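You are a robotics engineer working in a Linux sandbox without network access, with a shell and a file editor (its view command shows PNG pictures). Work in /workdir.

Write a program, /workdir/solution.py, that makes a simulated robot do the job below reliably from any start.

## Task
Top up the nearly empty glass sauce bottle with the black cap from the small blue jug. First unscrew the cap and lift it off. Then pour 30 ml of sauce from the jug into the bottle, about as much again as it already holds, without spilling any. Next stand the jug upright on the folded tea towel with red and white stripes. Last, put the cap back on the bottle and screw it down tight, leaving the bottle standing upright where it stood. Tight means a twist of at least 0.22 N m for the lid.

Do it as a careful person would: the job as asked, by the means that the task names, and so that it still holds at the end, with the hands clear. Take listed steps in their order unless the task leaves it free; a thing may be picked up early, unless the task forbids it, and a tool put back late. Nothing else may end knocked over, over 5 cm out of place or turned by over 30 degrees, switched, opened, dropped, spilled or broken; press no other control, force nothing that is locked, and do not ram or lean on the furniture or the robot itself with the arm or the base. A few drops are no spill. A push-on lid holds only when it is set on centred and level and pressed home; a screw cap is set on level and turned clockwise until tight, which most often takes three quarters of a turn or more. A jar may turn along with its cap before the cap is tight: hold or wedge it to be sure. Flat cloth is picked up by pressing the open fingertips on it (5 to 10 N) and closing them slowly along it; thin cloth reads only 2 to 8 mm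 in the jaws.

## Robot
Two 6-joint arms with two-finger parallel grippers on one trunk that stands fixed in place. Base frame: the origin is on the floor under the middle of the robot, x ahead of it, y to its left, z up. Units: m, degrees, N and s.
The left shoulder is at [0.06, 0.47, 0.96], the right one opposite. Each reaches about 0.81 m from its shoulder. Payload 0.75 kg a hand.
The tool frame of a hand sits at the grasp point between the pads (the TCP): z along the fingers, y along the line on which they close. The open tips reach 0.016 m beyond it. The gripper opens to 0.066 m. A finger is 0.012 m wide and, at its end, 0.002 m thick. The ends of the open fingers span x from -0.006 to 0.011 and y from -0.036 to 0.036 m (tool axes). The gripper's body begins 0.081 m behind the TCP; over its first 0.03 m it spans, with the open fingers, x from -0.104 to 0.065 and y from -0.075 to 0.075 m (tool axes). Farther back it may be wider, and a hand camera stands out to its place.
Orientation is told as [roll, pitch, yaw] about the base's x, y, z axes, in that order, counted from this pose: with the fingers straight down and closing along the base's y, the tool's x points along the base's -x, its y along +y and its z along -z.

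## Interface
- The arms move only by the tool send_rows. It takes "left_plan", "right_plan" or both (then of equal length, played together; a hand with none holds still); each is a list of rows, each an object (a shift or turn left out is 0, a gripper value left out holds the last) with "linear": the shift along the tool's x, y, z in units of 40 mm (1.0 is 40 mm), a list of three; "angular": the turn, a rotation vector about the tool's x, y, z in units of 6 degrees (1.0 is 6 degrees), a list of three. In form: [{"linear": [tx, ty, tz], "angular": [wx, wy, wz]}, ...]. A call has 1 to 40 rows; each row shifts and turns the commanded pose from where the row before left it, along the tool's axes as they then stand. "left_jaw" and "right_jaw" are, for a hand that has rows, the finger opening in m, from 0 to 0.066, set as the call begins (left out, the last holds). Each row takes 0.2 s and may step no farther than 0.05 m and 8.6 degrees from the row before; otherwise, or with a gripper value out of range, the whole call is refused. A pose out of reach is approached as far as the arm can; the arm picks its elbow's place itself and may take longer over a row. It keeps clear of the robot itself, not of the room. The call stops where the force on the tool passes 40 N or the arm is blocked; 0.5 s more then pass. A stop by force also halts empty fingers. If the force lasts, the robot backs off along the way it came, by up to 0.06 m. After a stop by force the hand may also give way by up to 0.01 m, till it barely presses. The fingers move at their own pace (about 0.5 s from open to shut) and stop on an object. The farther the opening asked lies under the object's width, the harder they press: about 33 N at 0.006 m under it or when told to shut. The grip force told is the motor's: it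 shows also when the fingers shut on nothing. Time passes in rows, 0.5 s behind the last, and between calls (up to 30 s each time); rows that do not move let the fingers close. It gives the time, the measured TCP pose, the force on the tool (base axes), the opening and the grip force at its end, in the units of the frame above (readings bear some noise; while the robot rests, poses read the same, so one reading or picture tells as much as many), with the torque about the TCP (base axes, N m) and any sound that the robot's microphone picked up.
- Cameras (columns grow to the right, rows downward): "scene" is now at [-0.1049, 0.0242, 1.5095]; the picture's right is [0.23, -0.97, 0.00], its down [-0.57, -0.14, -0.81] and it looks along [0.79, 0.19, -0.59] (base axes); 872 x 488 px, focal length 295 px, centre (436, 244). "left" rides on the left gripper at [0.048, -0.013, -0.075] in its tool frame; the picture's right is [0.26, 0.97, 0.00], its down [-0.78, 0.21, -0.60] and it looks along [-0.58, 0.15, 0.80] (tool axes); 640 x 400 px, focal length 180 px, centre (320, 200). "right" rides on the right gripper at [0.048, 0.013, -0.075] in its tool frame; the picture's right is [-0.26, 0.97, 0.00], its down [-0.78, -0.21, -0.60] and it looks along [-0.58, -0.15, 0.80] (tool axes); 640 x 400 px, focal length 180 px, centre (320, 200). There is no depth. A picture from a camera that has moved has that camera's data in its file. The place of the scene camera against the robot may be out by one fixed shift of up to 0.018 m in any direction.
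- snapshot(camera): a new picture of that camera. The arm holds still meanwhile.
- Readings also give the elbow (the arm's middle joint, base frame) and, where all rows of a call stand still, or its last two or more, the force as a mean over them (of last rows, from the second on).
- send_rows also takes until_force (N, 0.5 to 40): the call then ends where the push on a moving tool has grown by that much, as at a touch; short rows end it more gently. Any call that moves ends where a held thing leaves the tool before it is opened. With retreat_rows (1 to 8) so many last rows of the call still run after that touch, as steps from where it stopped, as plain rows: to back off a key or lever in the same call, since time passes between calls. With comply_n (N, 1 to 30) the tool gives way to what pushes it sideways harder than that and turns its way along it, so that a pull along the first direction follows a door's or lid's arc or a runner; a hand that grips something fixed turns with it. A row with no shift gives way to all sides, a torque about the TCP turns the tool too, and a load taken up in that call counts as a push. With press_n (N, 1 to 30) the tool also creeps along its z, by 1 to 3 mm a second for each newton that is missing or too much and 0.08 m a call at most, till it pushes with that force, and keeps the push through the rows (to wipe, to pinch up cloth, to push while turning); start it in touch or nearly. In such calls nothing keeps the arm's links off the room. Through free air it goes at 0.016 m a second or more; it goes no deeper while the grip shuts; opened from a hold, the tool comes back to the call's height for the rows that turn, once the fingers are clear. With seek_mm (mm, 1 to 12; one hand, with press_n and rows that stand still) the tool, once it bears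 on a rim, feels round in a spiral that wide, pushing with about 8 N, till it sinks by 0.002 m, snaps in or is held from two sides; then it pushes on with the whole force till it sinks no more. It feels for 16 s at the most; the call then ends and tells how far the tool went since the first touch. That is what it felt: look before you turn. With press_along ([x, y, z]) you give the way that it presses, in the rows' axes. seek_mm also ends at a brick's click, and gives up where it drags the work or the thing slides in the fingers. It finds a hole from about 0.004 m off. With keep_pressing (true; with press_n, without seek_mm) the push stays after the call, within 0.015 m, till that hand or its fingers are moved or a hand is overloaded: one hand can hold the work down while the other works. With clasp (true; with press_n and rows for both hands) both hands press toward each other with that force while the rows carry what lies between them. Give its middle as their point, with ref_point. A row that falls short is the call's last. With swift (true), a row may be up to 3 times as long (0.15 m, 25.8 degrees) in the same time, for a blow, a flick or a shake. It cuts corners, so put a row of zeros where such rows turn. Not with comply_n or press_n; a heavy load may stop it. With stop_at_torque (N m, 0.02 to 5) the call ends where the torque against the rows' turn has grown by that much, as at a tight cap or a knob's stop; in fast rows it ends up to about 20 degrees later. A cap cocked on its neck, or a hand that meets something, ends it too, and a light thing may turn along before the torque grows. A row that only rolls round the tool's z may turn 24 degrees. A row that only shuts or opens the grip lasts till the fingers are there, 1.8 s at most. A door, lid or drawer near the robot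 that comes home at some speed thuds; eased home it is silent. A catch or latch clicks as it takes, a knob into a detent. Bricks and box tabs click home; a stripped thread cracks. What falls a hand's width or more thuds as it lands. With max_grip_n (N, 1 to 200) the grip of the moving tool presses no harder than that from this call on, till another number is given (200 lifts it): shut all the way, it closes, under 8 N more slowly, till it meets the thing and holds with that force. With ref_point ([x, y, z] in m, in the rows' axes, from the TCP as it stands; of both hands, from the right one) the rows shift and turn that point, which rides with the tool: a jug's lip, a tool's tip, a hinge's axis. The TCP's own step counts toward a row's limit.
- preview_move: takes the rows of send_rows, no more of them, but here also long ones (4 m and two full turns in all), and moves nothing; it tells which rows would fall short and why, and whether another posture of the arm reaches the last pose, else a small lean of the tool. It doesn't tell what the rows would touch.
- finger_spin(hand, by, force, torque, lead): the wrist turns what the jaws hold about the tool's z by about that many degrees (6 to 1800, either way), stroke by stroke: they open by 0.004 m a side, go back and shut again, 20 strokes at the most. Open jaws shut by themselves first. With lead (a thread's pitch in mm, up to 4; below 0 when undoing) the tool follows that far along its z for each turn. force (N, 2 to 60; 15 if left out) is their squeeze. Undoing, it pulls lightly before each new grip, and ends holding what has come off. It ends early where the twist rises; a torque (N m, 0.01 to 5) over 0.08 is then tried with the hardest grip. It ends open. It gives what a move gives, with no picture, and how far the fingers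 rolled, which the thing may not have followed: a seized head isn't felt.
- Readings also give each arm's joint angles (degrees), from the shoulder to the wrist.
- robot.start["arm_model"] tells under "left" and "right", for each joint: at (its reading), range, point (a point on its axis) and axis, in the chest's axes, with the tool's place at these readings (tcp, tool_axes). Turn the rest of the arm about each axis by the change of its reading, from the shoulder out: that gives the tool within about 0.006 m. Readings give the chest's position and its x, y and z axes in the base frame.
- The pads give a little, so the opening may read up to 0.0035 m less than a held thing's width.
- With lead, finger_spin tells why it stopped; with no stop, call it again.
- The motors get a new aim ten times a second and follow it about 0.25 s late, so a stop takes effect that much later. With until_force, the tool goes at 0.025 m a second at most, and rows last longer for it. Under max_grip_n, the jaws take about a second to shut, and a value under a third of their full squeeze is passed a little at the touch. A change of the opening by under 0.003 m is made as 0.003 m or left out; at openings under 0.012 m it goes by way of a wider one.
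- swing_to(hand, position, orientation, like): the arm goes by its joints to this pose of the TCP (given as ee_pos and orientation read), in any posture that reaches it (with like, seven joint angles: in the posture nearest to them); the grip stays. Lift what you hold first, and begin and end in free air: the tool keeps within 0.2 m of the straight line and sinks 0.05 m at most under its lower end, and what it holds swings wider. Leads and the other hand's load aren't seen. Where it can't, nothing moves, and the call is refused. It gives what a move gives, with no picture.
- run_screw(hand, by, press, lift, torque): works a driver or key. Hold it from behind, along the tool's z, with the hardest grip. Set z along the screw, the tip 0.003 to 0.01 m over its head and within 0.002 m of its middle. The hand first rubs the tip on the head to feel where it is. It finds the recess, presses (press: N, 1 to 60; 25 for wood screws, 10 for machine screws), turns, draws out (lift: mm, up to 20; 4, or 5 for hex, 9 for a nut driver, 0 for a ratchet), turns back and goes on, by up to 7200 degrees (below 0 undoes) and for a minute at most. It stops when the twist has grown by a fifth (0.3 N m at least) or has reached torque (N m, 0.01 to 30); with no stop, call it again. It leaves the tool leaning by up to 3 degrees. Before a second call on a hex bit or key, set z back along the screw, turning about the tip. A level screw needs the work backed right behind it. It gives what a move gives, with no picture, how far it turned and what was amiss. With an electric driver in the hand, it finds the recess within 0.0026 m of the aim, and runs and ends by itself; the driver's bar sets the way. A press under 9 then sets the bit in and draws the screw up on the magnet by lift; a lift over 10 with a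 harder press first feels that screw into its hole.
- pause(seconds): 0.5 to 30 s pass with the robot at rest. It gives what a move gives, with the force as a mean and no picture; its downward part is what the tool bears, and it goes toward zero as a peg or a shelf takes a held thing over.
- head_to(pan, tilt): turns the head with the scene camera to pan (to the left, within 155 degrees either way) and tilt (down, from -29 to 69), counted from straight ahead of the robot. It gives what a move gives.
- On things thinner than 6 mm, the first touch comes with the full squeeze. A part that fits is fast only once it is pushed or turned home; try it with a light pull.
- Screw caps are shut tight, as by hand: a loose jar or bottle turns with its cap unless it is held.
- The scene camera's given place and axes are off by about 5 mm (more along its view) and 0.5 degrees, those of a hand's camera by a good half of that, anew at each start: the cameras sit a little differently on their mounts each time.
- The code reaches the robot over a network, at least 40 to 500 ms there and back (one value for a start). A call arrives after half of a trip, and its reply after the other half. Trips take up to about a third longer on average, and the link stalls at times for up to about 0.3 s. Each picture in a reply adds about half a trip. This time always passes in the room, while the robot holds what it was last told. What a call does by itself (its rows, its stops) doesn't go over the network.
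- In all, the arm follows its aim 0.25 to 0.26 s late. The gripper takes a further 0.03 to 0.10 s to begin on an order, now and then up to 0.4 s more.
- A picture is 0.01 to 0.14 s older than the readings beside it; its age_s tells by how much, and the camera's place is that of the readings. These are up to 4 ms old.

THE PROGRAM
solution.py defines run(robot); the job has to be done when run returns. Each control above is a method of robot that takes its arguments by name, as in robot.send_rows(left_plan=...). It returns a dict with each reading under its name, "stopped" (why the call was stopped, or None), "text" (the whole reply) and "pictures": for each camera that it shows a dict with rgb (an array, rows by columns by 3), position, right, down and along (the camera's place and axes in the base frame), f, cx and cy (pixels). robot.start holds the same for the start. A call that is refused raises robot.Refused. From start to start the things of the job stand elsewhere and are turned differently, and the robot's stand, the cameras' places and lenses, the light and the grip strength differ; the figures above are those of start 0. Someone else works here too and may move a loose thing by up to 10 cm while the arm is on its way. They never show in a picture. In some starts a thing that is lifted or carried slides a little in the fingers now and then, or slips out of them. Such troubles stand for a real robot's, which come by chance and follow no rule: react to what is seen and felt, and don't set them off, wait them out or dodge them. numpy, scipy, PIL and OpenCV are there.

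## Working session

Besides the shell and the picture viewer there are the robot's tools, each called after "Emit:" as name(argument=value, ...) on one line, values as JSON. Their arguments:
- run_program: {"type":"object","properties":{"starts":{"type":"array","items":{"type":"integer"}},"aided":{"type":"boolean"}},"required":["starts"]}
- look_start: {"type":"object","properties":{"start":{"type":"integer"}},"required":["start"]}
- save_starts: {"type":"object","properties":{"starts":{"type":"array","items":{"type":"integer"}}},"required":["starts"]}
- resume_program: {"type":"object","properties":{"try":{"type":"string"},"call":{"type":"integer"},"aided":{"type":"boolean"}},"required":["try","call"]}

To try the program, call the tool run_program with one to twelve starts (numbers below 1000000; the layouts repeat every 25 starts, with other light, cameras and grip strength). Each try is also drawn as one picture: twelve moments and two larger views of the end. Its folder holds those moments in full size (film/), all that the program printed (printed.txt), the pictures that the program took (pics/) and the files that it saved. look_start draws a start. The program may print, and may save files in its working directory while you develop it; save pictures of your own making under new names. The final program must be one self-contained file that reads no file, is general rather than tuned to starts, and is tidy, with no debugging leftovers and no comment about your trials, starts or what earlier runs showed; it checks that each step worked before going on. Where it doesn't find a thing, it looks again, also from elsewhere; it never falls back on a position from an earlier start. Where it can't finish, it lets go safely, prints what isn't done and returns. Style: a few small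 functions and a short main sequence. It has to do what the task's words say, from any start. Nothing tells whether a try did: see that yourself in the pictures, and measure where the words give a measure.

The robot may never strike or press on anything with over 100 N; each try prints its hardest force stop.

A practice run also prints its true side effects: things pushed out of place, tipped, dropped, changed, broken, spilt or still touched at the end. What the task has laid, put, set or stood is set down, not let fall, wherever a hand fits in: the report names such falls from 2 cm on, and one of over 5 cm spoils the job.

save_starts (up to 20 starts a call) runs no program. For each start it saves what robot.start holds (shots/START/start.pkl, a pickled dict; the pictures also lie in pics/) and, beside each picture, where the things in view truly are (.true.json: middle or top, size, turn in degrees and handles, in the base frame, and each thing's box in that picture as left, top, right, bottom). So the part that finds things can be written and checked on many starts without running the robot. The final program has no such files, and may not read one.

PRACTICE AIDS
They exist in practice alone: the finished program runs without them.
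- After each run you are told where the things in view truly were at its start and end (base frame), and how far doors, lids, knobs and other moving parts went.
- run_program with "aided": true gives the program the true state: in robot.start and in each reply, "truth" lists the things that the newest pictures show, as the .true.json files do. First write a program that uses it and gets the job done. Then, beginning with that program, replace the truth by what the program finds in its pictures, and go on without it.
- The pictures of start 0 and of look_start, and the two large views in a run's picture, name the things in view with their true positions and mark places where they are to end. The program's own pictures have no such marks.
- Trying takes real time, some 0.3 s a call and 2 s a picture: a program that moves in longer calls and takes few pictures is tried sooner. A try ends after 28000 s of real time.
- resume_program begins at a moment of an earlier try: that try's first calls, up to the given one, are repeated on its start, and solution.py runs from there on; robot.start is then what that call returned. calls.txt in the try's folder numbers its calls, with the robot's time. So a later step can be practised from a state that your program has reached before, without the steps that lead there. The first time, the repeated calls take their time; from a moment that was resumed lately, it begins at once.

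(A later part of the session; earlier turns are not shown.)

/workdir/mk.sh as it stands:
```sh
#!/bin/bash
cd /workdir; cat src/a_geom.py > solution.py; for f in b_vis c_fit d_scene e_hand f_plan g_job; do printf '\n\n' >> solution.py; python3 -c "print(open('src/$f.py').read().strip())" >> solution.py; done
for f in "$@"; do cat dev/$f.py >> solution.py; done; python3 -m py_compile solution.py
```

```bash
cd /workdir; cat src/g_job*; cat dev/mock.py
```

```text
# ---------------------------------------------------------------- finding, taking and setting down

def scene(job):
    return View(job.robot.snapshot(camera='scene')['pictures']['scene'])


def pictures(job):
    """Pictures of the counter: from the head, from the head turned, then from an empty hand."""
    yield scene(job)
    for pan in (32, -12, 10):
        job.robot.head_to(pan=pan, tilt=40)
        yield scene(job)
    for hand in (job.left, job.right):
        if hand.held is None:
            hand.swing(shift(0.38, 0.16 * hand.side, 1.2) @ pointing(-30 * hand.side, 40))
            view = hand.look()
            hand.swing(hand.home)
            yield view


def seek(job, shape, name):
    """Where a thing stands, and the head's picture of the counter. Near where it was left, a fainter fit will do."""
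    for count, view in enumerate(pictures(job)):
        found = [search(view, shape)]
        if name in job.places:
            pose, quality = search(view, shape, job.places[name])
            found.append((pose, quality + 0.045))
        pose, quality = best(found)
        if quality > 0.27:
            job.places[name] = origin(pose)
            if distance_transform_edt(find_towel(view), CELL)[cells(origin(pose))] > 0.012:
                pose = search(view, shape, origin(pose) + [0, 0, TOWEL])[0]
            return pose, view if count < 4 else scene(job)
    raise Trouble(f'the {name} is not to be seen on the counter')


def bottle_now(job):
    return bottle_shape(job.level, capped=job.capped)


def approach(hand, shape, guess, least):
    """A first look at a thing from near by."""
    pose = hand.find(shape, guess, 0.04, 7, 20, least)
    if norm(middle_of(shape, pose) - middle_of(shape, guess)) > 0.055:
        raise Trouble(f'what the {hand.name} hand came for has moved')
    return pose


def take(hand, shape, guess, grip, width, backs, least=0.19):
    """Home in on a thing that is in view and shut on it; grip gives the tool's pose for a pose of the thing."""
    pose = approach(hand, shape, guess, least)
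    for back, loose, tilt in zip(backs, (0.015, 0.006), (4, 2)):
        hand.move(grip(pose) @ shift(z=-back), 0.003)
        pose = hand.find(shape, pose, loose, tilt, least=least)
    hand.move(grip(pose), 0.0015, 0.01)
    held = inv(hand.pose) @ pose
    if abs(hand.grip(0) - width) > 0.003:
        raise Trouble(f'the {hand.name} hand did not get a proper hold')
    hand.held = held
    return pose


def grasp(job, hand, shape, seen, grip, width, backs, opening=OPEN):
    """Shut on a thing that the head has seen on the counter; gives its pose by this hand's readings."""
    hand.travel(outlook(hand.side, grip(seen)), opening)
    pose = take(hand, shape, job.drift @ seen, grip, width, backs, 0.22)
    job.drift = at(origin(pose - seen))
    return pose


def lift_off(hand, shape):
    """Raise a thing a little, and put it back if it does not sit firmly."""
    stood, grasped, width = hand.load, hand.held, hand.opening
    hand.climb(raised(hand.side, hand.pose, steps(0, 0.035, 0.006)))
    hand.check(shape)
    slid = hand.held @ inv(grasped)
    if norm(origin(slid)) > 0.01 or norm(spin(slid)[:2]) > 16 or abs(hand.opening - width) > 0.0025:
        set_down(hand, stood @ inv(hand.held), 0.04)
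        raise Trouble(f'what the {hand.name} hand lifted slid in its fingers')


def hoist(job, hand, height):
    rise = COUNTER + job.drift[2, 3] + height - hand.load[2, 3]
    if rise > 0.01:
        hand.climb(raised(hand.side, hand.pose, steps(0, rise, 0.018), 0))


def land(hand):
    """Sink till the hand no longer follows, and leave its load there."""
    path, lags = hand.ladder(raised(hand.side, hand.pose, -0.005 * np.arange(1, 20))), []
    for step in zip(path, path[1:]):
        hand.follow(step, rest=False)
        lags.append(hand.pose[2, 3] - forward(hand.side, step[1])[2, 3])
        if lags[-1] > min(lags) + 0.008:
            hand.relax()
            hand.let_go()
            return hand.travel(hand.home)
    raise Trouble(f'the {hand.name} hand finds nothing to set its thing on')


def lower(hand, tool):
    hand.climb(raised(hand.side, tool, steps((hand.pose - tool)[2, 3], 0.045, 0.018)))
    land(hand)


def set_down(hand, tool, height):
    hand.haul(raised(hand.side, tool, height), 0.022, 4.5)
    lower(hand, tool)


def put_down(job, hand):
    """Stand what a hand holds anywhere on the bare counter."""
    hoist(job, hand, 0.22)
    grip = inv(hand.held)
    set_down(hand, job.drift @ plan_anywhere(Survey(scene(job)), hand.side, grip) @ grip, 0.2)


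def park(job):
    """Take what the right hand holds out of the head's view of the counter."""
    right = job.right
    if norm(origin(right.load - ASIDE)) > 0.05:
        if right.load[2, 3] < COUNTER + 0.18:
            hoist(job, right, 0.22)
        right.haul(parked(inv(right.held)))


def fetch_by_neck(job):
    """The left hand lifts the shut bottle."""
    shape = bottle_now(job)
    seen, view = seek(job, shape, 'bottle')
    heading, dip = plan_bottle_pick(Survey(view, [(shape, seen)]), seen)
    stood = grasp(job, job.left, shape, seen, lambda pose: upright(pose) @ neck_grip(heading, dip), 0.024, [0.05])
    job.first = job.first or SimpleNamespace(seen=seen, stood=stood, heading=heading, dip=dip)
    lift_off(job.left, shape)
    hoist(job, job.left, 0.135)


def fetch_by_body(job):
    """The right hand lifts the bottle, anew if that has slid down to its shoulder."""
    if job.right.held is not None and job.right.opening < 0.042:
        job.right.check(bottle_now(job))
        put_down(job, job.right)
    if job.right.held is None:
        shape = bottle_now(job)
        seen, view = seek(job, shape, 'bottle')
        heading = plan_body_pick(Survey(view, [(shape, seen)], jug_posts(job.jug)), seen)
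        grasp(job, job.right, shape, seen, lambda pose: upright(pose) @ body_grip(heading), 0.046, (0.085, 0.05))
        lift_off(job.right, shape)
        park(job)


def fetch_jug(job):
    """The right hand lifts the jug by its handle."""
    if job.right.held is None:
        seen, view = seek(job, JUG, 'jug')
        job.side = plan_handle(Survey(view, [(JUG, seen)]), seen)
        grasp(job, job.right, JUG, seen, lambda pose: pose @ handle_grip(job.side), 0.009, (0.06, 0.03), 0.032)
        lift_off(job.right, JUG)
    park(job)


# ---------------------------------------------------------------- the cap

def offer(job, pose):
    """Hold the bottle aslant, its top toward the left hand; gives its shape with the sauce lying level."""
    right = job.right
    if lean(right.load) < 15:
        right.move(right.holding(STATION, 90), 0.01)
        right.move(right.holding(pose, 90))
    shape = bottle_shape(job.level, right.load[2, :3], job.capped)
    right.check(shape[job.capped:])
    if lean(right.load) < lean(pose) - 4:
        right.move(right.holding(pose, 90))
    return shape


def grip_cap(job, roll):
    """Shut the left hand on the cap, which is on the bottle."""
    left, right = job.left, job.right
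    left.swing(TILTED @ cap_grip(roll) @ shift(0.04, 0, -0.095), 0.048)
    shape = offer(job, TILTED)
    bottle = approach(left, shape, right.load, 0.19)
    if inverse(LEFT, upright(bottle) @ cap_grip(roll) @ shift(z=-0.05))[ELBOW] < 45:
        nearer = blend(upright(bottle), TILTED, 0.8) @ inv(upright(bottle))
        right.move(nearer @ right.pose, 0.01)
        bottle = nearer @ bottle
    take(left, shape, bottle, lambda pose: upright(pose) @ cap_grip(roll), 0.0285, (0.05, 0.027))
    left.check(shape)
    hold_cap(left, turn(x=180) @ upright(turn(x=180) @ left.held @ shift(z=0.1558)))


def hold_cap(left, held):
    """Note where the middle of the cap's open end is in the hand."""
    left.held, left.cover = held, [apply(held, piece) for piece in LID[1].pieces]


def check_cap(left):
    """See how far the cap has slid in the fingers."""
    view = left.look()
    view.pose, view.clear = left.eye, np.ones_like(view.clear)
    guesses = [shift(x, 0, z) @ left.held for x, z in product((-0.003, 0, 0.003), np.arange(-0.002, 0.013, 0.002))]
    held, quality = best(fit([view], LID, guess, guess, [0.005, 3e-4, 0.01, 0.3, 5, 0.3]) for guess in guesses)
    if quality > 0.28:
        hold_cap(left, held)


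def withdraw(job):
    """Draw the left hand away from the bottle, with the cap if a light pull shows it loose."""
    left, right = job.left, job.right
    before = inv(right.pose) @ left.pose
    left.follow(left.trace([left.pose @ shift(z=-0.014)], 0.004, 2))
    job.capped = bool((inv(right.pose @ before) @ left.pose)[2, 3] > -0.007 or left.opening < 0.02)
    if job.capped:
        left.relax()
        left.let_go()
    else:
        left.move(left.pose @ shift(z=-0.05), 0.01, 0.01)


def seat_cap(job, across):
    """Hook the cap's lower edge over the neck, tip it on, and leave it there if the thread takes it."""
    left, right = job.left, job.right

    def mouth(bottle):
        return upright(bottle) @ turn(z=90) @ shift(0, across, MOUTH)

    def over(frame, ahead, height, tilt):
        return frame @ shift(ahead / 1000, 0, height / 1000) @ turn(y=tilt) @ inv(left.held)

    def feel(frame, *keys):
        """Go through poses over a frame that rides with the right hand; gives how high over it the cap ends."""
        link = inv(right.pose) @ frame
        left.follow(left.trace([over(frame, *key) for key in keys], 0.002, 2), rest=False)
        return 1000 * (inv(right.pose @ link) @ left.load)[2, 3]

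    if lean(right.load) < 15:
        left.swing(over(mouth(STEEP), 8, 80, 22))
    check_cap(left)
    shape, bottle = offer(job, STEEP), right.load
    for height, loose, tilt in ((45, 0.03, 7), (20, 0.008, 3), (13, 0.004, 2)):
        left.move(over(mouth(bottle), 8, height, 22), 0.002)
        bottle = left.find(shape, bottle, loose, tilt, least=0.19)
    touch = feel(mouth(bottle), (8, -7, 22))
    feel(mouth(bottle), (8, touch + 1.5, 22), (-7, touch + 1, 22))
    hook = put(mouth(locate(left.look(), shape, bottle, 0.008, 5, 5)[0]), origin(left.load))
    sunk = -feel(hook, (-3.5, -1.5, 14), (-3.5, -6, -1), (-1, -13, -3))
    job.turned = 0
    if sunk > 0.5:
        twist(job, -160, step=6, about=left.held @ turn(x=180), stop_at_torque=0.35)
        left.relax()
    withdraw(job)


def twist(job, to, **options):
    """Turn the cap till the last joint has an angle; gives whether the cap stopped that, and how far it went."""
    start = job.left.joints[5]
    stopped = job.left.roll(to, **options)
    job.turned += start - job.left.joints[5]
    return stopped and job.left.held is not None, start - job.left.joints[5]


def tighten(job):
    """Turn the cap clockwise; gives whether it resisted twice at the same place."""
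    for count in range(5):
        stopped, angle = twist(job, -160, step=6, stop_at_torque=0.35)
        if not stopped or (count and angle < 30):
            return stopped
    return False


# ---------------------------------------------------------------- the sauce

FIRST_LEVEL, WANTED, SHORTFALL, PER_MM, PER_DEGREE = 24, 30, 3.5, 1.51, 4


def lacking(job):
    """How many millilitres are still to be poured."""
    return WANTED - PER_MM * (job.level - FIRST_LEVEL)


class Pour:
    """The jug over the open bottle, watched by the left hand. Pictures and the jug are told from the bottle's foot."""

    def __init__(self, job, seen, heading):
        self.job, self.left, self.right, self.heading = job, job.left, job.right, heading
        self.bottle, self.base, self.held = job.drift @ seen, upright(job.drift @ seen), job.right.held
        self.start, self.first, self.tilt, self.goal = job.level, None, 0, None

    @property
    def jug(self):
        return inv(self.base) @ self.right.pose @ self.held

    def tool(self, *stage):
        return self.base @ pouring(self.heading, *stage) @ inv(self.held)

    def steer(self, tilt, *offsets):
        tool = self.tool(tilt, *offsets)
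        self.right.move(tool, 0.002, 0.01, 2)
        self.tilt, self.goal = tilt, inverse(RIGHT, tool)

    def tip(self, by):
        """Turn the jug about its lip, with no rest in which the stream could break off."""
        path = [self.goal, *inverse(RIGHT, self.tool(steps(self.tilt, self.tilt + by, 4)))]
        self.right.correct(0.4 * (self.goal - self.right.joints))
        self.tilt, self.goal = self.tilt + by, path[-1]
        self.right.follow(path, rest=False)

    def stray(self, lookout):
        return norm(origin(upright(self.bottle) @ lookout - self.left.pose))

    def visit(self, lookout):
        """A picture from a lookout, taken anew if it shows that the hand is not truly there."""
        shape = bottle_now(self.job)
        for _ in range(2):
            if self.stray(lookout) > 0.015:
                self.left.move(upright(self.bottle) @ lookout, 0.01)
            view = self.left.look()
            self.bottle = straighten(view, shape, self.left.find(shape, self.bottle, 0.01, 4, view=view))
            if self.stray(lookout) < 0.024:
                break
        return self.told(view)

    def told(self, view):
        view.pose = inv(upright(self.bottle)) @ view.pose
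        return view

    def align(self, lookouts, loose, tilt):
        """Find the jug from two heights, as one picture does not tell how far away it is."""
        views = [self.visit(lookout) for lookout in lookouts]
        jug = self.left.find(JUG, self.jug, loose, tilt, tilt, view=views[0])
        depths = np.outer(np.linspace(-0.02, 0.02, 9), views[0].ray(views[0].project(middle_of(JUG, jug))))
        jug, quality = best(fit(views, JUG, guess, jug, [0.02] * 3 + [10] * 3) for guess in at(depths) @ jug)
        if quality < 0.22:
            raise Trouble('the two pictures of the jug do not agree')
        self.base = at(apply(self.right.pose @ self.held, LIP) - apply(jug, LIP))
        self.held, self.first = inv(self.right.pose) @ self.base @ jug, views[-1]

    def track(self, view):
        """Correct the lip's place across the line of sight."""
        jug, quality = fit([view], JUG, self.jug, self.jug, [0.005] * 3 + [2.5] * 3)
        lip = apply(jug if quality > 0.24 else self.left.find(JUG, self.jug, 0.005, 2.5, 2.5, view=view), LIP)
        miss, sight = lip - apply(self.jug, LIP), view.ray(view.project(lip))
        miss -= sight * (miss @ sight)
        if norm(miss) > 0.008:
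            raise Trouble('the jug has slid in the fingers')
        self.base = at(-miss) @ self.base

    def watch(self):
        """Read the sauce's level and follow the lip; gives how much has run since the last look."""
        job, view, bottle = self.job, self.told(self.left.look()), inv(upright(self.bottle)) @ self.bottle
        noise, before = register(view, self.first), lacking(job)
        if fit([view], bottle_now(job), bottle, bottle, [0.001] * 3 + [0.5] * 3)[1] < 0.15:
            raise Trouble('the bottle is no longer under the spout')
        job.level = gauge(view, self.first, bearing(bottle[:3, 0]), self.start, noise)
< truncated lines 355-528 >
...hape[1:], 90)
        heading = -55 + np.clip(wrap(bearing(right.load[:3, 0]) - bearing(first.stood[:3, 0]) + first.heading + 55), -30, 40)
        left.swing(shift(z=-0.045) @ STATION @ neck_grip(heading, first.dip) @ shift(z=-0.12), OPEN)
        take(left, shape, right.load, lambda pose: upright(pose) @ neck_grip(heading, first.dip), 0.024, [0.06])
        right.let_go(0.1)
        right.swing(right.home)
        left.check(shape)
    set_down(left, left.holding(upright(first.stood), first.heading), 0.135)
    bottle, quality = search(scene(job), shape, origin(first.seen))
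    if quality < 0.22 or norm(origin(bottle - first.seen)) > 0.03:
        raise Trouble('the bottle does not stand where it stood')


STEPS = [lift_bottle, move_jug, unscrew, stand_bottle, pour, rest_jug, screw_on, return_bottle]


def recover(job):
    """Send the empty hands home, and a hand that has the cap on the bottle."""
    for hand in (job.left, job.right):
        if hand.opening < 0.004 or (job.capped and hand.cover):
            hand.held = None
        if hand.held is None and norm(origin(hand.pose - hand.home)) > 0.04:
            with suppress(Trouble):
                hand.let_go()
            hand.travel(hand.home)


def attempt(step, job):
    """Try a step a few times; gives whether it worked."""
    for _ in range(5):
        try:
            step(job)
            return True
        except (Trouble, job.robot.Refused) as trouble:
            print(f'Trying to {step.__doc__}: {trouble}.')
        with suppress(Trouble, job.robot.Refused):
            recover(job)
    return False


def give_up(job):
    """Stand whatever the hands still hold on the counter."""
    for hand in (job.right, job.left):
        with suppress(Trouble, job.robot.Refused):
            put_down(job, hand)
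        with suppress(Trouble, job.robot.Refused):
            if hand.held is not None and hand.load[2, 3] < COUNTER + 0.08:
                land(hand)


def run(robot):
    readings = dict(robot.start)
    job = SimpleNamespace(robot=robot, left=Hand(robot, 'left', readings), right=Hand(robot, 'right', readings),
                          drift=np.eye(4), places={}, first=None, level=FIRST_LEVEL, brim=None, steepest=72,
                          capped=True, turned=0, offsets=cycle((0, 0.0015, -0.0015, 0.003, -0.003)))
    for count, step in enumerate(STEPS):
        if not attempt(step, job):
            give_up(job)
            return print('Not done:', '; '.join(step.__doc__ for step in STEPS[count:]))
    print('Done.' if lacking(job) <= SHORTFALL else f'Not done: {pour.__doc__}; about {lacking(job):.0f} ml are lacking')
import sys,os,json,pickle,time
from PIL import Image
for _f in ('a_geom','b_vis','c_fit','d_scene','e_hand','f_plan','g_job'): exec(compile(open(f'/workdir/src/{_f}.py').read(),f'/workdir/src/{_f}.py','exec'))
from scipy.spatial import cKDTree
from scipy.spatial.transform import Rotation
np.set_printoptions(suppress=True,linewidth=200,precision=3)
SOFT=eval(os.environ.get('SOFT','None'))
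if SOFT is None: PLAY=PLAY*0; SAG=SAG*0
if os.environ.get('NOBRACE'): HEAVE=HEAVE*0; DROOP=DROOP*0
V='-v' in sys.argv
def load(f):
    d=json.load(open(f[:-4]+'.json')); d['rgb']=np.array(Image.open(f).convert('RGB')); return d
def dense(lo,hi,n=12): 
    g=[np.linspace(a,b,max(2,int(abs(b-a)/n)+2)) for a,b in zip(lo,hi)]; return np.array(list(product(*g)))/1000
BODY=np.vstack([dense((-26,-75,-111),(27,75,-81)),dense((40,-25,-92),(62,25,-72)),dense((-110,-21,-140),(-70,21,-95)),dense((-70,-21,-125),(40,21,-85)),dense((-35,-35,-240),(35,35,-111))])
def fingers(w): return np.vstack([apply(shift(y=s*w/2),dense((-a,s*b,z0),(a,s*c,z1),8)) for s in(1,-1) for a,b,c,z0,z1 in((6,0,3,0,16),(12,2,12,-20,0),(22,5,26,-72,-25))])
PTS={'bottle':np.vstack([circle(z,np.interp(z,[0,84,110,134,168],[24,24,19.5,12,12]),AROUND[::2]) for z in np.arange(0,169,4)]),
 'jug':np.vstack([(1-t)*p[:48]+t*p[48:] for p in JUG_BODY for t in (0,.25,.5,.75,1)]+JUG_HANDLE+[circle(0,15)]),'cap':np.vstack([circle(z,14.6,AROUND[::2]) for z in (156,163,171)])}
class Mock:
    class Refused(Exception): pass
    def __init__(m,s):
        m.s=s; t=json.load(open(f'/workdir/shots/{s}/pics/000_scene.true.json'))['things']; g=lambda n:[x for x in t if x['name']==n][0]
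        b,j,w=g('hot sauce bottle'),g('cream jug'),g('folded tea towel'); m.start=pickle.load(open(f'/workdir/shots/{s}/start.pkl','rb'))
        m.T={'bottle':shift(*b['centre'][:2],.915)@turn(z=b['yaw']-90),'jug':shift(*j['centre'][:2],.915)@turn(z=j['yaw']+180)@shift(.018)}; m.T['cap']=m.T['bottle'].copy(); m.T0=dict(m.T)
        m.towel=shift(*w['centre'][:2],.915)@turn(z=w['yaw']); S=[]
        for x in t:
            if x['name'] in('date stamp','empty seltzer can','empty carton','folded tea towel','dirty plate'): S.append((x['name'][-5:],apply(shift(*x['centre'])@turn(z=x['yaw']),dense(-500*np.array(x['size']),500*np.array(x['size']),8))))
            if x['name']=='can crusher ram':
                S.append(('crusher',dense((-50,-50,0),(50,50,300))+[*x['centre'][:2],.915]))
                S+=[('carton',dense((-48,-48,0),(48,48,235))+[x['centre'][0]+.072,x['centre'][1]-.4-.115*k,.915]) for k in range(3)]
        m.static=[(n,cKDTree(p)) for n,p in S]
        m.pic=load(f'/workdir/shots/{s}/pics/000_scene.png'); B,J=pickle.load(open(f'/workdir/shots/{s}/found.pkl','rb')); m.off=(B-m.T['bottle'])[:3,3]; v=View(m.pic)
        mask=cv2.dilate(sum(v.silhouette([x for part in sh for x in part[0]],shift(*m.off)@T) for sh,T in((BOTTLE,m.T['bottle']),(JUG,m.T['jug']))),disc(3)); m.bare=cv2.inpaint(m.pic['rgb'],(mask>0).astype(np.uint8),3,cv2.INPAINT_TELEA)
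        m.cmd={n:shift(.3004,.47*k,1.158)@turn(y=180) for n,k in(('left',1),('right',-1))}; m.at=dict(m.cmd); m.w={'left':.066,'right':.066}; m.hold={'left':None,'right':None}
        m.on=True; m.thread=280; m.level=24; m.near={}; m.force={}; m.clock=0; m.calls=0; m.step=''; m.lee={}; m.start.update(m.read())
    def read(m):
        d={'stopped':None}
        for n in m.cmd:
            y,p,r=Rotation.from_matrix((m.at[n]@turn(y=180))[:3,:3]).as_euler('ZYX',True); d.update({n+'_ee_pos':m.at[n][:3,3],n+'_orientation':[r,p,y],n+'_grip_width':m.w[n],n+'_moment':0})
        return d
    def head_to(m,**k): pass
    def floor(m,T): q=apply(inv(m.towel),T[:3,3]); return .932 if abs(q[0])<.083 and abs(q[1])<.108 else .915
    def pause(m,seconds): m.clock+=seconds
    def snapshot(m,camera):
        m.clock+=1
        if camera!='scene': return {'pictures':{camera:m.start['pictures'][camera]}}
        p=dict(m.pic,rgb=m.bare.copy()); v=View(p); held=[h[0] for h in m.hold.values() if h]
        if 'jug' not in held: p['rgb'][v.silhouette(JUG_BODY+JUG_HANDLE,shift(*m.off)@m.T['jug'])>0]=(40,80,180)
        if 'bottle' not in held: p['rgb'][v.silhouette(BOTTLE[3].pieces+BOTTLE[5].pieces,shift(*m.off)@m.T['bottle'])>0]=(150,30,20)
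        return {'pictures':{'scene':p}}
    def note(m,key,d,who):
        key=(m.step,key)
        if not who.split('/')[-1].startswith('grip') and d<m.near.get(key,(9,))[0]: m.near[key]=(d,who)
    def send_rows(m,**k):
        n='left' if 'left_plan' in k else 'right'; o='right' if n=='left' else 'left'; side=1 if n=='left' else -1; jaw=k.get(n+'_jaw'); m.calls+=1; stopped=None; m.clock+=.8
        f=sys._getframe(1); names=[]
        while f.f_code.co_name not in('attempt','run'): names.append(f.f_code.co_name); f=f.f_back
        who='/'.join(x for x in names[-2::-1] if x not in('send','follow','wrapped'))+str(m.calls)
        if jaw: m.w[n]=jaw; m.hold[n]=None
        elif jaw==0:
            tcp=m.at[n][:3,3]; name=min(m.T,key=lambda x:norm(apply(m.T[x],PTS[x])-tcp,axis=1).min()); p=apply(inv(m.T[name]),tcp); name=name if name=='jug' else 'cap' if p[2]>.165 else 'bottle'; m.hold[n]=(name,inv(m.at[n])@m.T[name])
            m.w[n]={'cap':.0286,'bottle':.046 if p[2]<.1 else .024,'jug':.009 if p[0]<-.045 else .06}[name]
        for row in k[n+'_plan']:
            q0=inverse(side,m.at[n]); m.clock+=.2; a=np.array(row.get('angular',[0,0,0]))*6; m.cmd[n]=m.cmd[n]@shift(*np.array(row.get('linear',[0,0,0]))*.04)@turn(*a); m.at[n]=m.cmd[n]; h=m.hold[n]
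            if SOFT is not None:
                aim=inverse(side,shift(*np.array(SOFT)*[1,side,1]/1000)@m.cmd[n]); W={'jug':4.4,'bottle':2,'cap':0}[h[0]] if h else 0; play=PLAY*(1+W/4.4*np.array([0,.15,.15,0,0,0]))
                lever=norm(origin(m.at[n]-at(root(side)))[:2]); lev=np.array([0,lever/3,(lever-UPPER_ARM*np.sin(np.radians(q0[1]+CRANK)))/8,0,.3,0])
                for frac in (1,.8,.6,.4,.2,0):
                    mid=aim+SAG+W*frac*lev; q1=np.clip(mid+wrap(q0-mid),mid-play,mid+play); m.at[n]=forward(side,q1)
                    if not W or (m.at[n]@h[1])[2,3]>m.floor(m.at[n]@h[1]): break
                z=(mid-q1)/(play+1e-9); d=.303*np.sin(np.radians(q1[2]-CRANK)/2); F=abs(z[2]*3.2-z[1]*1.35)/d*(.7+.3*W/4.4); key=(m.step,n[0]+(h[0] if h else ''))
                if F>m.force.get(key,(0,))[0]: m.force[key]=(F,who+f'r{k[n+"_plan"].index(row)}e{q1[2]:.0f}')
            if h and h[0]=='cap':
                c=inv(m.T['bottle'])@m.at[n]@h[1]; r=np.hypot(*apply(c,[0,0,.1558])[:2])
                if 'roll' in names and r<.004:
                    m.thread=np.clip(m.thread+a[2],-10,999); m.on=m.thread>0
                    if m.thread>280 and a[2]>0: stopped='torque'
                low=apply(c,[0,0,.1558])[2]; floor=.1665 if lean(c)>5 else .1585
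                if m.on: m.at[n]=shift(*m.T['bottle'][:3,2]*(.1558-low))@m.at[n]
                elif r<.02 and low<floor: m.at[n]=shift(*m.T['bottle'][:3,2]*(floor-low))@m.at[n]
            elif h:
                T=m.at[n]@h[1]; q=apply(inv(m.towel),T[:3,3]); floor=.932 if abs(q[0])<.083 and abs(q[1])<.108 else .915
                if T[2,3]<floor: m.at[n]=shift(z=floor-T[2,3])@m.at[n]
            if h: m.T[h[0]]=m.at[n]@h[1]
            if m.on and not(m.hold['left'] and m.hold['left'][0]=='cap'): m.T['cap']=m.T['bottle']
            q=inverse(side,m.at[n]); e=np.r_[q-LOWEST,HIGHEST-q]; key=(m.step,n[0]+str(e.argmin()%6+1))
            if e.min()<m.lee.get(key,(1e9,))[0]: m.lee[key]=(e.min(),who)
            if q[2]<m.lee.get((m.step,n[0]+'elbow'),(1e9,))[0]+40: m.lee[(m.step,n[0]+'elbow')]=(q[2]-40,who)
            dq=q-q0; need=62 if h and h[0]=='jug' else 47 if h and h[0]=='bottle' else 41
            if SOFT is None and dq[1]*dq[2]<0 and min(abs(dq[1:3]))>.05 and q[2]-need<m.lee.get((m.step,n[0]+'both'),(1e9,))[0]: m.lee[(m.step,n[0]+'both')]=(q[2]-need,who)
            m.level=max(m.level,24+(lean(m.T['jug'])-52)*4/1.51)
            def cloud(n):
                s=1 if n=='left' else -1; a,b=inverse(s,m.at[n])[:2]; el=(at(root(s))@turn(z=-s*a)@turn(y=b+CRANK)@shift(z=UPPER_ARM))[:3,3]; wr=apply(m.at[n],[0,0,-WRIST])
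                return np.vstack([apply(m.at[n],BODY)]+[el+t*(wr-el)+np.vstack([np.eye(3),-np.eye(3)])*.04 for t in np.linspace(0,1,9)]),apply(m.at[n],fingers(m.w[n]))
            body,fing=cloud(n); mine=[(n[0].upper(),body),(n[0]+'fing',fing)]+([(h[0],apply(m.T[h[0]],PTS[h[0]]))] if h else [])
            others=m.static+[(o[0].upper(),cKDTree(np.vstack(cloud(o))))]+[(x,cKDTree(apply(m.T[x],PTS[x]))) for x in m.T if not(h and h[0]==x) and not(x=='cap' and m.on)]
            for a_,P in mine:
                if a_ not in m.T or not{'lower','land','lift_off','hoist'}&set(names): m.note(a_+'-counter',P[P[:,0]>.27,2].min(initial=9)-.915,who)
                for b_,tree in others:
                    if {a_,b_}=={'cap','bottle'} or (b_ in 'LR' and a_ in m.T and m.hold[o] and 'jug' not in (a_,m.hold[o][0])) or (a_,b_)==('jug','towel') and 'lower' in names: continue
                    if a_[1:]=='fing' and b_ in m.T and ({'take','let_go','roll','withdraw','seat_cap'}&set(names) or h and h[0]=='cap' and m.on): continue
                    m.note(a_+'-'+b_,tree.query(P,distance_upper_bound=.05)[0].min(),who)
            if stopped: m.cmd[n]=m.at[n]; break
        return dict(m.read(),stopped=stopped)
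def which(shape): return M.T['jug' if shape[0].colour=='blue' else 'bottle']
def framed(view): return inv(upright(M.T['bottle'])) if view.pose[2,3]<.6 else np.eye(4)
def visible(view,shape,T):
    o=[(len(P),sample(view.clear,view.project(P)[None]).sum()) for _,P,_ in outlines(view,shape,T,3) if len(P)]; return sum(b for a,b in o)/max(1,sum(a for a,b in o))
def locate(view,shape,*a):
    T=framed(view)@which(shape); key=(M.step,shape[0].colour=='blue',sys._getframe(2).f_code.co_name); v=visible(view,shape,T); M.vis[key]=min(M.vis.get(key,1),v)
    if key[2] in('track','align'): M.vis[key+('lip',)]=min(M.vis.get(key+('lip',),1),sample(view.clear,view.project(apply(T,LIP))[None,None])[0,0])
    return T,.5
def search(view,shape,near=None): return shift(*M.off)@which(shape),.5
def fit(views,shape,*a):
    if shape is LID: return M.hold['left'][1]@shift(z=.1558)@turn(z=bearing((inv(M.hold['left'][1])@a[0])[:3,0])),.5
    if len(views)>1: M.vis[(M.step,True,'second')]=min(M.vis.get((M.step,True,'second'),1),visible(views[1],shape,framed(views[1])@which(shape)))
    return framed(views[0])@which(shape),.5
_gauge=gauge
def gauge(*a): _gauge(*a); return M.level
def register(v,f): return 1.
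def find_eye(view,tool,opening): return tool@{1:put(turn(-31.14,-23.99,72.45),np.array([.0482,-.0128,-.0747])),-1:put(turn(-25.67,-33.38,100.81),np.array([.0482,.0128,-.0747]))}[int(np.sign(tool[1,3]))]
_choose,_attempt,_print=choose,attempt,print
def choose(what,table,*choices):
    r=_choose(what,table,*choices); t=f"{what.split()[0][:5]}{what.split()[-1][:3]}={table.max():.2f}"+(str([int(x) for x in r]).replace(' ','') if what=='pour' else '')
    if t not in PL and (table.max()<.6 or what=='pour'): PL.append(t)
    if V: _print('plan',what,[x[:2,3] if isinstance(x,np.ndarray) else x for x in r],table.max())
    return r
_ph=plan_height
def plan_height(s,g,a,b):
    h=_ph(s,g,a,b); PL.append(f'jug{b[:2,3].round(2)}h{h}'); return h
def attempt(step,job): M.step=step.__name__; return _attempt(step,job)
def print(*a):
    if V or a[0][:3] in('Try','Not') and a[0] not in PL0: _print(*a); PL0.append(a[0])
if os.environ.get('EXTRA'): exec(os.environ['EXTRA'])
for s in eval(sys.argv[1]):
    M=Mock(s); M.vis={}; PL=[]; PL0=[]; t0=time.time(); run(M)
    d=inv(M.T0['bottle'])@M.T['bottle']
    _print(f'== {s} calls {M.calls} clock {M.clock:.0f} {time.time()-t0:.0f}s off {norm(d[:3,3])*1000:.0f} yaw {spin(d)[2]:.0f}',*PL)
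    if SOFT is not None: _print('  F',*[f'{k[0][:4]}:{k[1]}={v[0]:.0f}({v[1]})' for k,v in M.force.items() if v[0]>33 and (len(k[1])>1 or v[0]>40)])
    _print('   ',*[f'{k[0]}:{k[1]}={v[0]*1000:.0f}({v[1]})' for k,v in M.near.items() if v[0]<.018 and k[1] not in('jug-bottle','lfing-R') or v[0]<.004],*[f'{k[0]}:{k[1]}={v[0]:.0f}deg({v[1]})' for k,v in M.lee.items() if v[0]<-1],
      *[f'vis{k[0][:4]}{"J" if k[1] else "B"}{"".join(k[2:])}={v:.2f}' for k,v in M.vis.items() if v<(.04 if k[0]=='pour' else .2)],flush=True)
```

```bash
cd /workdir; export OMP_NUM_THREADS=1 OPENBLAS_NUM_THREADS=1; sed -i "s/if 'roll' in names and r<.004:/if 'roll' in names and r<.012:/" dev/mock.py; python3 dev/mock.py "[7]"; sed -n 352,532p src/g_job.py; cat src/e_hand.py
```

```text
== 7 calls 197 clock 645 28s off 8 yaw 35 movejug=0.27 jug[0.34 0.14]h0.165 takehan=0.52 standbot=0.31 pourpou=0.39[105,105,1,38] takehan=0.49 standtow=0.54
    screw_on:lfing-R=4(seat_cap/withdraw/let_go/move157)
        if fit([view], bottle_now(job), bottle, bottle, [0.001] * 3 + [0.5] * 3)[1] < 0.15:
            raise Trouble('the bottle is no longer under the spout')
        job.level = gauge(view, self.first, bearing(bottle[:3, 0]), self.start, noise)
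        self.track(view)
        return before - lacking(job)

    def dose(self, slack):
        """Tilt on till enough has run or is on its way, or till more sauce is dammed up at the lip than is lacking.

        A stream does not stop at once, so a level that seems to stand still is not believed.
        """
        job = self.job
        self.steer(job.brim - 4 if job.brim else 36)
        self.watch()
        due, run = lacking(job), 0
        try:
            while due > 0.4 + 0.7 * run and self.tilt < min((job.brim or 60) + slack + due / PER_DEGREE, job.steepest):
                self.tip(np.clip((due - run) / 12, 0.6, 2))
                job.brim = self.tilt if self.watch() > 1.2 else job.brim
                if lacking(job) < WANTED - 4:
                    job.steepest = min(job.steepest, self.tilt + 3 + WANTED / PER_DEGREE)
                run = max(due - lacking(job), 0.75 * run)
                due, run = due - run, min(run, 6)
        finally:
            self.tip(max(-14, 32 - self.tilt))
            job.robot.pause(seconds=2)
            self.watch()

    def fill(self):
        for slack in (0, 1.5, 3.5):
            if lacking(self.job) > SHORTFALL:
                self.dose(slack)

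    def leave(self):
        """Right the jug, and take both hands away."""
        if self.right.held is not None and self.tilt:
            self.right.move(self.tool(*APPROACH[0]), 0.02, 0.015, 4)
            self.right.move(ready(self.base, self.heading, inv(self.held)), 0.02)
            park(self.job)
        self.left.travel(WAITING)


def find_pour(job):
    """Where the open bottle stands, the spout's heading for it, and the left hand's lookouts."""
    seen, view = seek(job, bottle_now(job), 'bottle')
    return seen, *plan_pour(Survey(view, [(bottle_now(job), seen)]), job.left.eye, seen, job.side)


# ---------------------------------------------------------------- the steps of the job

def lift_bottle(job):
    """take up the bottle"""
    left, right = job.left, job.right
    if right.held is None:
        if left.held is None:
            fetch_by_neck(job)
        label = -bearing(inv(left.held)[:3, 2])
        left.haul(left.holding(STATION, -55 + np.clip(wrap(-40 - label), -30, 40)))
        right.swing(STATION @ body_grip(90) @ shift(z=-0.12))
        take(right, BOTTLE[2:], left.load, lambda pose: upright(pose) @ body_grip(90), 0.046, [0.06])
        left.let_go(0.1)
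        left.swing(left.home)
    right.check(BOTTLE[1:])
    right.haul(parked(inv(right.held)))


def move_jug(job):
    """stand the jug where the right hand can take its handle"""
    left = job.left
    if left.held is None:
        seen, view = seek(job, JUG, 'jug')
        survey = Survey(view, [(JUG, seen)])
        grip, job.jug = plan_jug_move(survey, left.eye, inv(job.right.held), seen)
        job.height = plan_height(survey, grip, seen, job.jug)
        grasp(job, left, JUG, seen, lambda pose: pose @ grip, 0.06, (0.085, 0.055))
        lift_off(left, JUG)
    hoist(job, left, job.height)
    set_down(left, job.drift @ job.jug @ inv(left.held), job.height)
    job.jug, view = seek(job, JUG, 'jug')
    job.side = plan_handle(Survey(view, [(JUG, job.jug)]), job.jug, BENT - 3)


def unscrew(job):
    """unscrew the cap and lift it off"""
    left, right = job.left, job.right
    if job.capped:
        fetch_by_body(job)
        grip_cap(job, 160)
        left.roll(160)
        withdraw(job)
    if job.capped:
        raise Trouble('the cap is still on')
    left.swing(WAITING)
    right.move(right.holding(STATION, 90), 0.01)
    right.haul(parked(inv(right.held)))


def stand_bottle(job):
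    """stand the open bottle near the jug"""
    right = job.right
    fetch_by_body(job)
    park(job)
    right.check(bottle_now(job))
    job.jug, view = seek(job, JUG, 'jug')
    job.side = plan_handle(Survey(view, [(JUG, job.jug)]), job.jug)
    place, job.heading = plan_stand(Survey(view), job.left.eye, inv(right.held), job.jug, job.side)
    job.places['bottle'] = np.r_[origin(place)[:2], COUNTER]
    set_down(right, right.holding(at(0.7 * origin(job.drift)) @ place, job.heading), 0.2)
    find_pour(job)


def pour(job):
    """pour 30 ml into the bottle"""
    fetch_jug(job)
    if lacking(job) < SHORTFALL:
        return job.left.travel(WAITING)
    seen, heading, (low, high) = find_pour(job)
    stream = Pour(job, seen, heading)
    try:
        job.left.travel(stream.base @ high)
        stream.bottle = approach(job.left, bottle_now(job), stream.bottle, 0.22)
        job.right.move(ready(stream.base, heading, inv(stream.held)), 0.01)
        stream.steer(*APPROACH[0])
        stream.align((low, high), 0.03, 10)
        stream.steer(*APPROACH[1])
        stream.align((high, low), 0.008, 4)
        stream.fill()
    finally:
        stream.leave()


def rest_jug(job):
    """stand the jug on the towel"""
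    right = job.right
    fetch_jug(job)
    right.check(JUG)
    bottle, view = seek(job, bottle_now(job), 'bottle')
    survey = Survey(view, posts=bottle_posts(bottle))
    place = plan_rest(survey, inv(right.held), around(upright(bottle), body_grip(job.heading), BOTTLE_GIRTH))
    tool = job.drift @ place @ inv(right.held)
    right.haul(raised(RIGHT, tool, 0.19), 0.022, 4.5)
    towel = find_towel(scene(job))
    if (towel & survey.towel).any() and (towel & ~survey.towel).sum() > 0.2 * survey.towel.sum():
        raise Trouble('the towel has moved')
    lower(right, tool)
    job.jug, quality = search(scene(job), JUG, origin(place))
    if quality < 0.25 or survey.cloth[cells(origin(job.jug))] < 0.022:
        raise Trouble('the jug does not stand well on the towel')


def screw_on(job):
    """put the cap back on and screw it tight"""
    left = job.left
    fetch_by_body(job)
    if left.held is not None:
        seat_cap(job, next(job.offsets))
        if not job.capped:
            raise Trouble('the cap did not go onto the neck')
    job.capped = True
    grip_cap(job, -160)
    resisted = tighten(job)
    if resisted and job.turned < 150:
        twist(job, 160)
    withdraw(job)
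    if not job.capped or job.turned < (150 if resisted else 600):
        raise Trouble('the cap is not tight')
    left.swing(left.home)


def return_bottle(job):
    """stand the bottle where it stood"""
    left, right, first, shape = job.left, job.right, job.first, bottle_now(job)
    if left.held is None and right.held is None:
        fetch_by_neck(job)
    elif left.held is None:
        right.move(right.holding(STATION, 90), 0.01)
        right.check(shape[1:], 90)
        heading = -55 + np.clip(wrap(bearing(right.load[:3, 0]) - bearing(first.stood[:3, 0]) + first.heading + 55), -30, 40)
        left.swing(shift(z=-0.045) @ STATION @ neck_grip(heading, first.dip) @ shift(z=-0.12), OPEN)
        take(left, shape, right.load, lambda pose: upright(pose) @ neck_grip(heading, first.dip), 0.024, [0.06])
        right.let_go(0.1)
# ---------------------------------------------------------------- hands

PLAY = np.array([0.16, 0.9, 0.4, 0.08, 0.15, 0.1])
SAG = np.array([0, 0.95, 0.4, 0, 0.2, 0])
CREEP = 0.05, 0.1
OPEN, ALOFT, BENT = 0.066, 1.16, 68


def rows_between(start, end):
    way, twist = origin(end - start), spin(inv(start) @ end)
    count = int(max(norm(way) / 0.048, norm(twist) / 8.4)) + 1
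    return [{'linear': (way / count @ (start @ turn(*twist * k / count))[:3, :3] / 0.04).tolist(),
             'angular': (twist / count / 6).tolist()} for k in range(count)]


class Hand:
    """An arm with sticky joints: its aim leads by their play while it moves, and rests in the middle of it."""

    def __init__(self, robot, name, readings):
        self.robot, self.name, self.readings = robot, name, readings
        self.side = LEFT if name == 'left' else RIGHT
        self.home, self.aim, self.bias = self.pose, self.pose, -SAG
        self.eye = inv(self.pose) @ find_eye(View(robot.start['pictures'][name]), self.pose, self.opening)
        self.gape, self.held, self.cover = OPEN, None, []

    @property
    def pose(self):
        roll, pitch, yaw = self.readings[self.name + '_orientation']
        return at(self.readings[self.name + '_ee_pos']) @ turn(z=yaw) @ turn(y=pitch) @ turn(x=roll) @ turn(y=180)

    @property
    def joints(self):
        return inverse(self.side, self.pose)

    @property
    def opening(self):
        return self.readings[self.name + '_grip_width']

    @property
    def load(self):
        """The pose of what the hand holds."""
        if self.held is None:
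            raise Trouble(f'the {self.name} hand holds nothing')
        return self.pose @ self.held

    def send(self, rows, jaw=None, **options):
        """Play rows; gives why they were stopped, if they were."""
        if jaw is not None:
            options[self.name + '_jaw'], self.gape = jaw, jaw or self.gape
        for first in range(0, len(rows), 40):
            self.readings.update(self.robot.send_rows(**{self.name + '_plan': rows[first:first + 40]}, **options))
            stopped = self.readings['stopped']
            if stopped:
                self.aim = self.pose
                if 'left the tool' in stopped:
                    self.held = None
                return stopped

    def follow(self, path, jaw=None, rest=True):
        """Go along a run of joint angles, from its first."""
        aims, way, last = [self.aim], np.zeros(6), path[0]
        for joints in path[1:]:
            moving = np.abs(joints - last) > 0.04
            way, last = np.where(moving, np.sign(joints - last), way), np.where(moving, joints, last)
            aims.append(forward(self.side, joints + self.bias + PLAY * way))
        if rest:
            aims += [aims[-1]] * 3 + [forward(self.side, path[-1] + self.bias)]
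        self.aim = aims[-1]
        stopped = self.send([row for pair in zip(aims, aims[1:]) for row in rows_between(*pair)], jaw)
        if stopped:
            raise Trouble(f'the {self.name} hand was stopped: {stopped}')

    def relax(self):
        """Stop pushing on whatever the hand touches."""
        self.follow([self.joints])

    def trace(self, poses, step, angle):
        """The joint angles on straight ways from here through the poses."""
        ways = [glide(start, end, step, angle) for start, end in zip([self.pose, *poses], poses)]
        path = inverse(self.side, np.concatenate([[self.pose], *ways]))
        if leeway(path) < min(-8, leeway(path[:1]) - 1):
            raise Trouble(f'the {self.name} arm cannot go that way')
        return path

    def correct(self, miss):
        self.bias = np.clip(self.bias + miss, -SAG - 1.5, -SAG + 1.5)

    def move(self, pose, within=0.004, step=0.03, angle=6.0):
        """Go straight to a pose, and correct what the friction leaves."""
        path = self.trace([pose], step, angle)
        self.follow(path)
        for _ in range(3):
            if norm(origin(pose - self.pose)) < within:
                break
            self.correct(path[-1] - self.joints)
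            self.follow([self.joints, path[-1]])

    def swing(self, pose, jaw=None):
        """Go to a pose, or as near as the joints allow, by turning them evenly."""
        turns = np.clip(inverse(self.side, folded(self.side, pose, 42)), LOWEST - 4, HIGHEST + 4) - self.joints
        self.bias = -SAG
        self.follow(self.joints + np.outer([0, *easing(int(np.abs(turns).max() / 4) + 3)], turns), jaw)

    def travel(self, pose, jaw=None):
        """Go to a pose by way of the free air over the counter."""
        for stop in (self.pose, pose):
            if stop[2, 3] < ALOFT - 0.02:
                self.swing(raised(self.side, stop, ALOFT - stop[2, 3]))
        self.swing(pose, jaw)

    def ladder(self, poses):
        """The joint angles for raising or sinking a load through the poses, going on from the present aim.

        A stretched arm keeps shoulder and elbow turning the same way, as their frictions read as a hard push when opposed.
        """
        poses = np.concatenate([[self.pose], poses])
        path = inverse(self.side, poses)
        self.bias, arm = inverse(self.side, self.aim) - path[0], path[:, SHOULDER:ELBOW + 1]
        if path[:, ELBOW].min() < BENT:
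            way, creep = np.sign(sum(arm[-1] - arm[0])), np.outer(range(len(path)), CREEP)
            arm[:] = way * (np.maximum.accumulate(way * arm - creep) + creep)
        return inverse(self.side, steady(self.side, poses, path))

    def climb(self, poses):
        self.follow(self.ladder(poses))

    def stair(self, pose):
        """Stretch or fold the arm one joint at a time."""
        goal = inverse(self.side, pose)
        fold = goal[ELBOW] - self.joints[ELBOW]
        if abs(fold) > 3:
            for joint in (SHOULDER, ELBOW) if fold > 0 else (ELBOW, SHOULDER):
                turns = np.outer(steps(0, (goal - self.joints)[joint], 2.5), np.arange(6) == joint)
                self.climb(steady(self.side, self.pose, self.joints + turns))

    def haul(self, pose, step=0.03, angle=6.0):
        """Carry a load through the open to a pose of the tool."""
        self.stair(folded(self.side, self.pose, BENT))
        self.move(folded(self.side, pose, BENT), 0.01, step, angle)
        self.stair(pose)

    def holding(self, pose, heading):
        """The tool's pose that has the held thing in a pose, but turned so that the fingers point toward a heading."""
        grip = inv(self.held)
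        return pose @ turn(z=heading - bearing(grip[:3, 2])) @ grip

    def roll(self, to, step=10, about=np.eye(4), **options):
        """Turn the tool about a frame's z till the last joint has an angle; gives whether a stop ended that."""
        angle = self.side * (self.joints[5] - to)
        count = int(abs(angle) / step) + 1
        row = about @ turn(z=angle / count) @ inv(about)
        self.aim = self.aim @ np.linalg.matrix_power(row, count)
        return bool(self.send([{'linear': (origin(row) / 0.04).tolist(), 'angular': (spin(row) / 6).tolist()}] * count, **options))

    def grip(self, opening):
        self.send([{}] * 4, opening)
        return self.opening

    def let_go(self, back=0.07):
        self.grip(self.gape)
        self.held, self.cover = None, []
        self.move(self.pose @ shift(z=-back), 0.012, 0.015)

    def look(self):
        view = View(self.robot.snapshot(camera=self.name)['pictures'][self.name])
        view.pose = self.pose @ self.eye
        view.hide(finger_shape(self.opening) + self.cover, self.pose)
        view.clear[362:] = 0
        return view

    def find(self, shape, guess, loose, tilt, twist=15, least=0.22, view=None):
        """Where a shape lies by this hand's camera, within about so many metres and degrees of a guess."""
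        view = view or self.look()
        pose, quality = locate(view, shape, guess, loose, tilt, twist)
        if quality < least + 0.03:
            pose, quality = best([(pose, quality + 0.01), locate(view, shape, guess, max(loose, 0.025), 10, 30)])
        if quality < least:
            raise Trouble(f'the {self.name} hand does not see its thing where it should be')
        return pose

    def check(self, shape, twist=10):
        """See how the thing sits in the fingers now; a large change has to be plain to be believed."""
        view = self.look()
        found = fit([view], shape, self.load, self.load, [0.002] * 3 + [2] * 3)
        for loose, tilt, doubt in ((0.008, 9, 0.04), (0.025, 18, 0.08)):
            pose, quality = locate(view, shape, self.load, loose, tilt, twist)
            found = best([found, (pose, quality - doubt)])
            if found[1] > 0.23:
                self.held = inv(self.pose) @ found[0]
                return
```

```bash
cd /workdir; ./mk.sh log captest; tail -22 solution.py | head -5
```

```text
_cc=check_cap
def check_cap(left):
    _cc(left); hold_cap(left,left.held@PERT[0]); PERT[0]=np.eye(4)
def captest(job):
    """cap test"""
```

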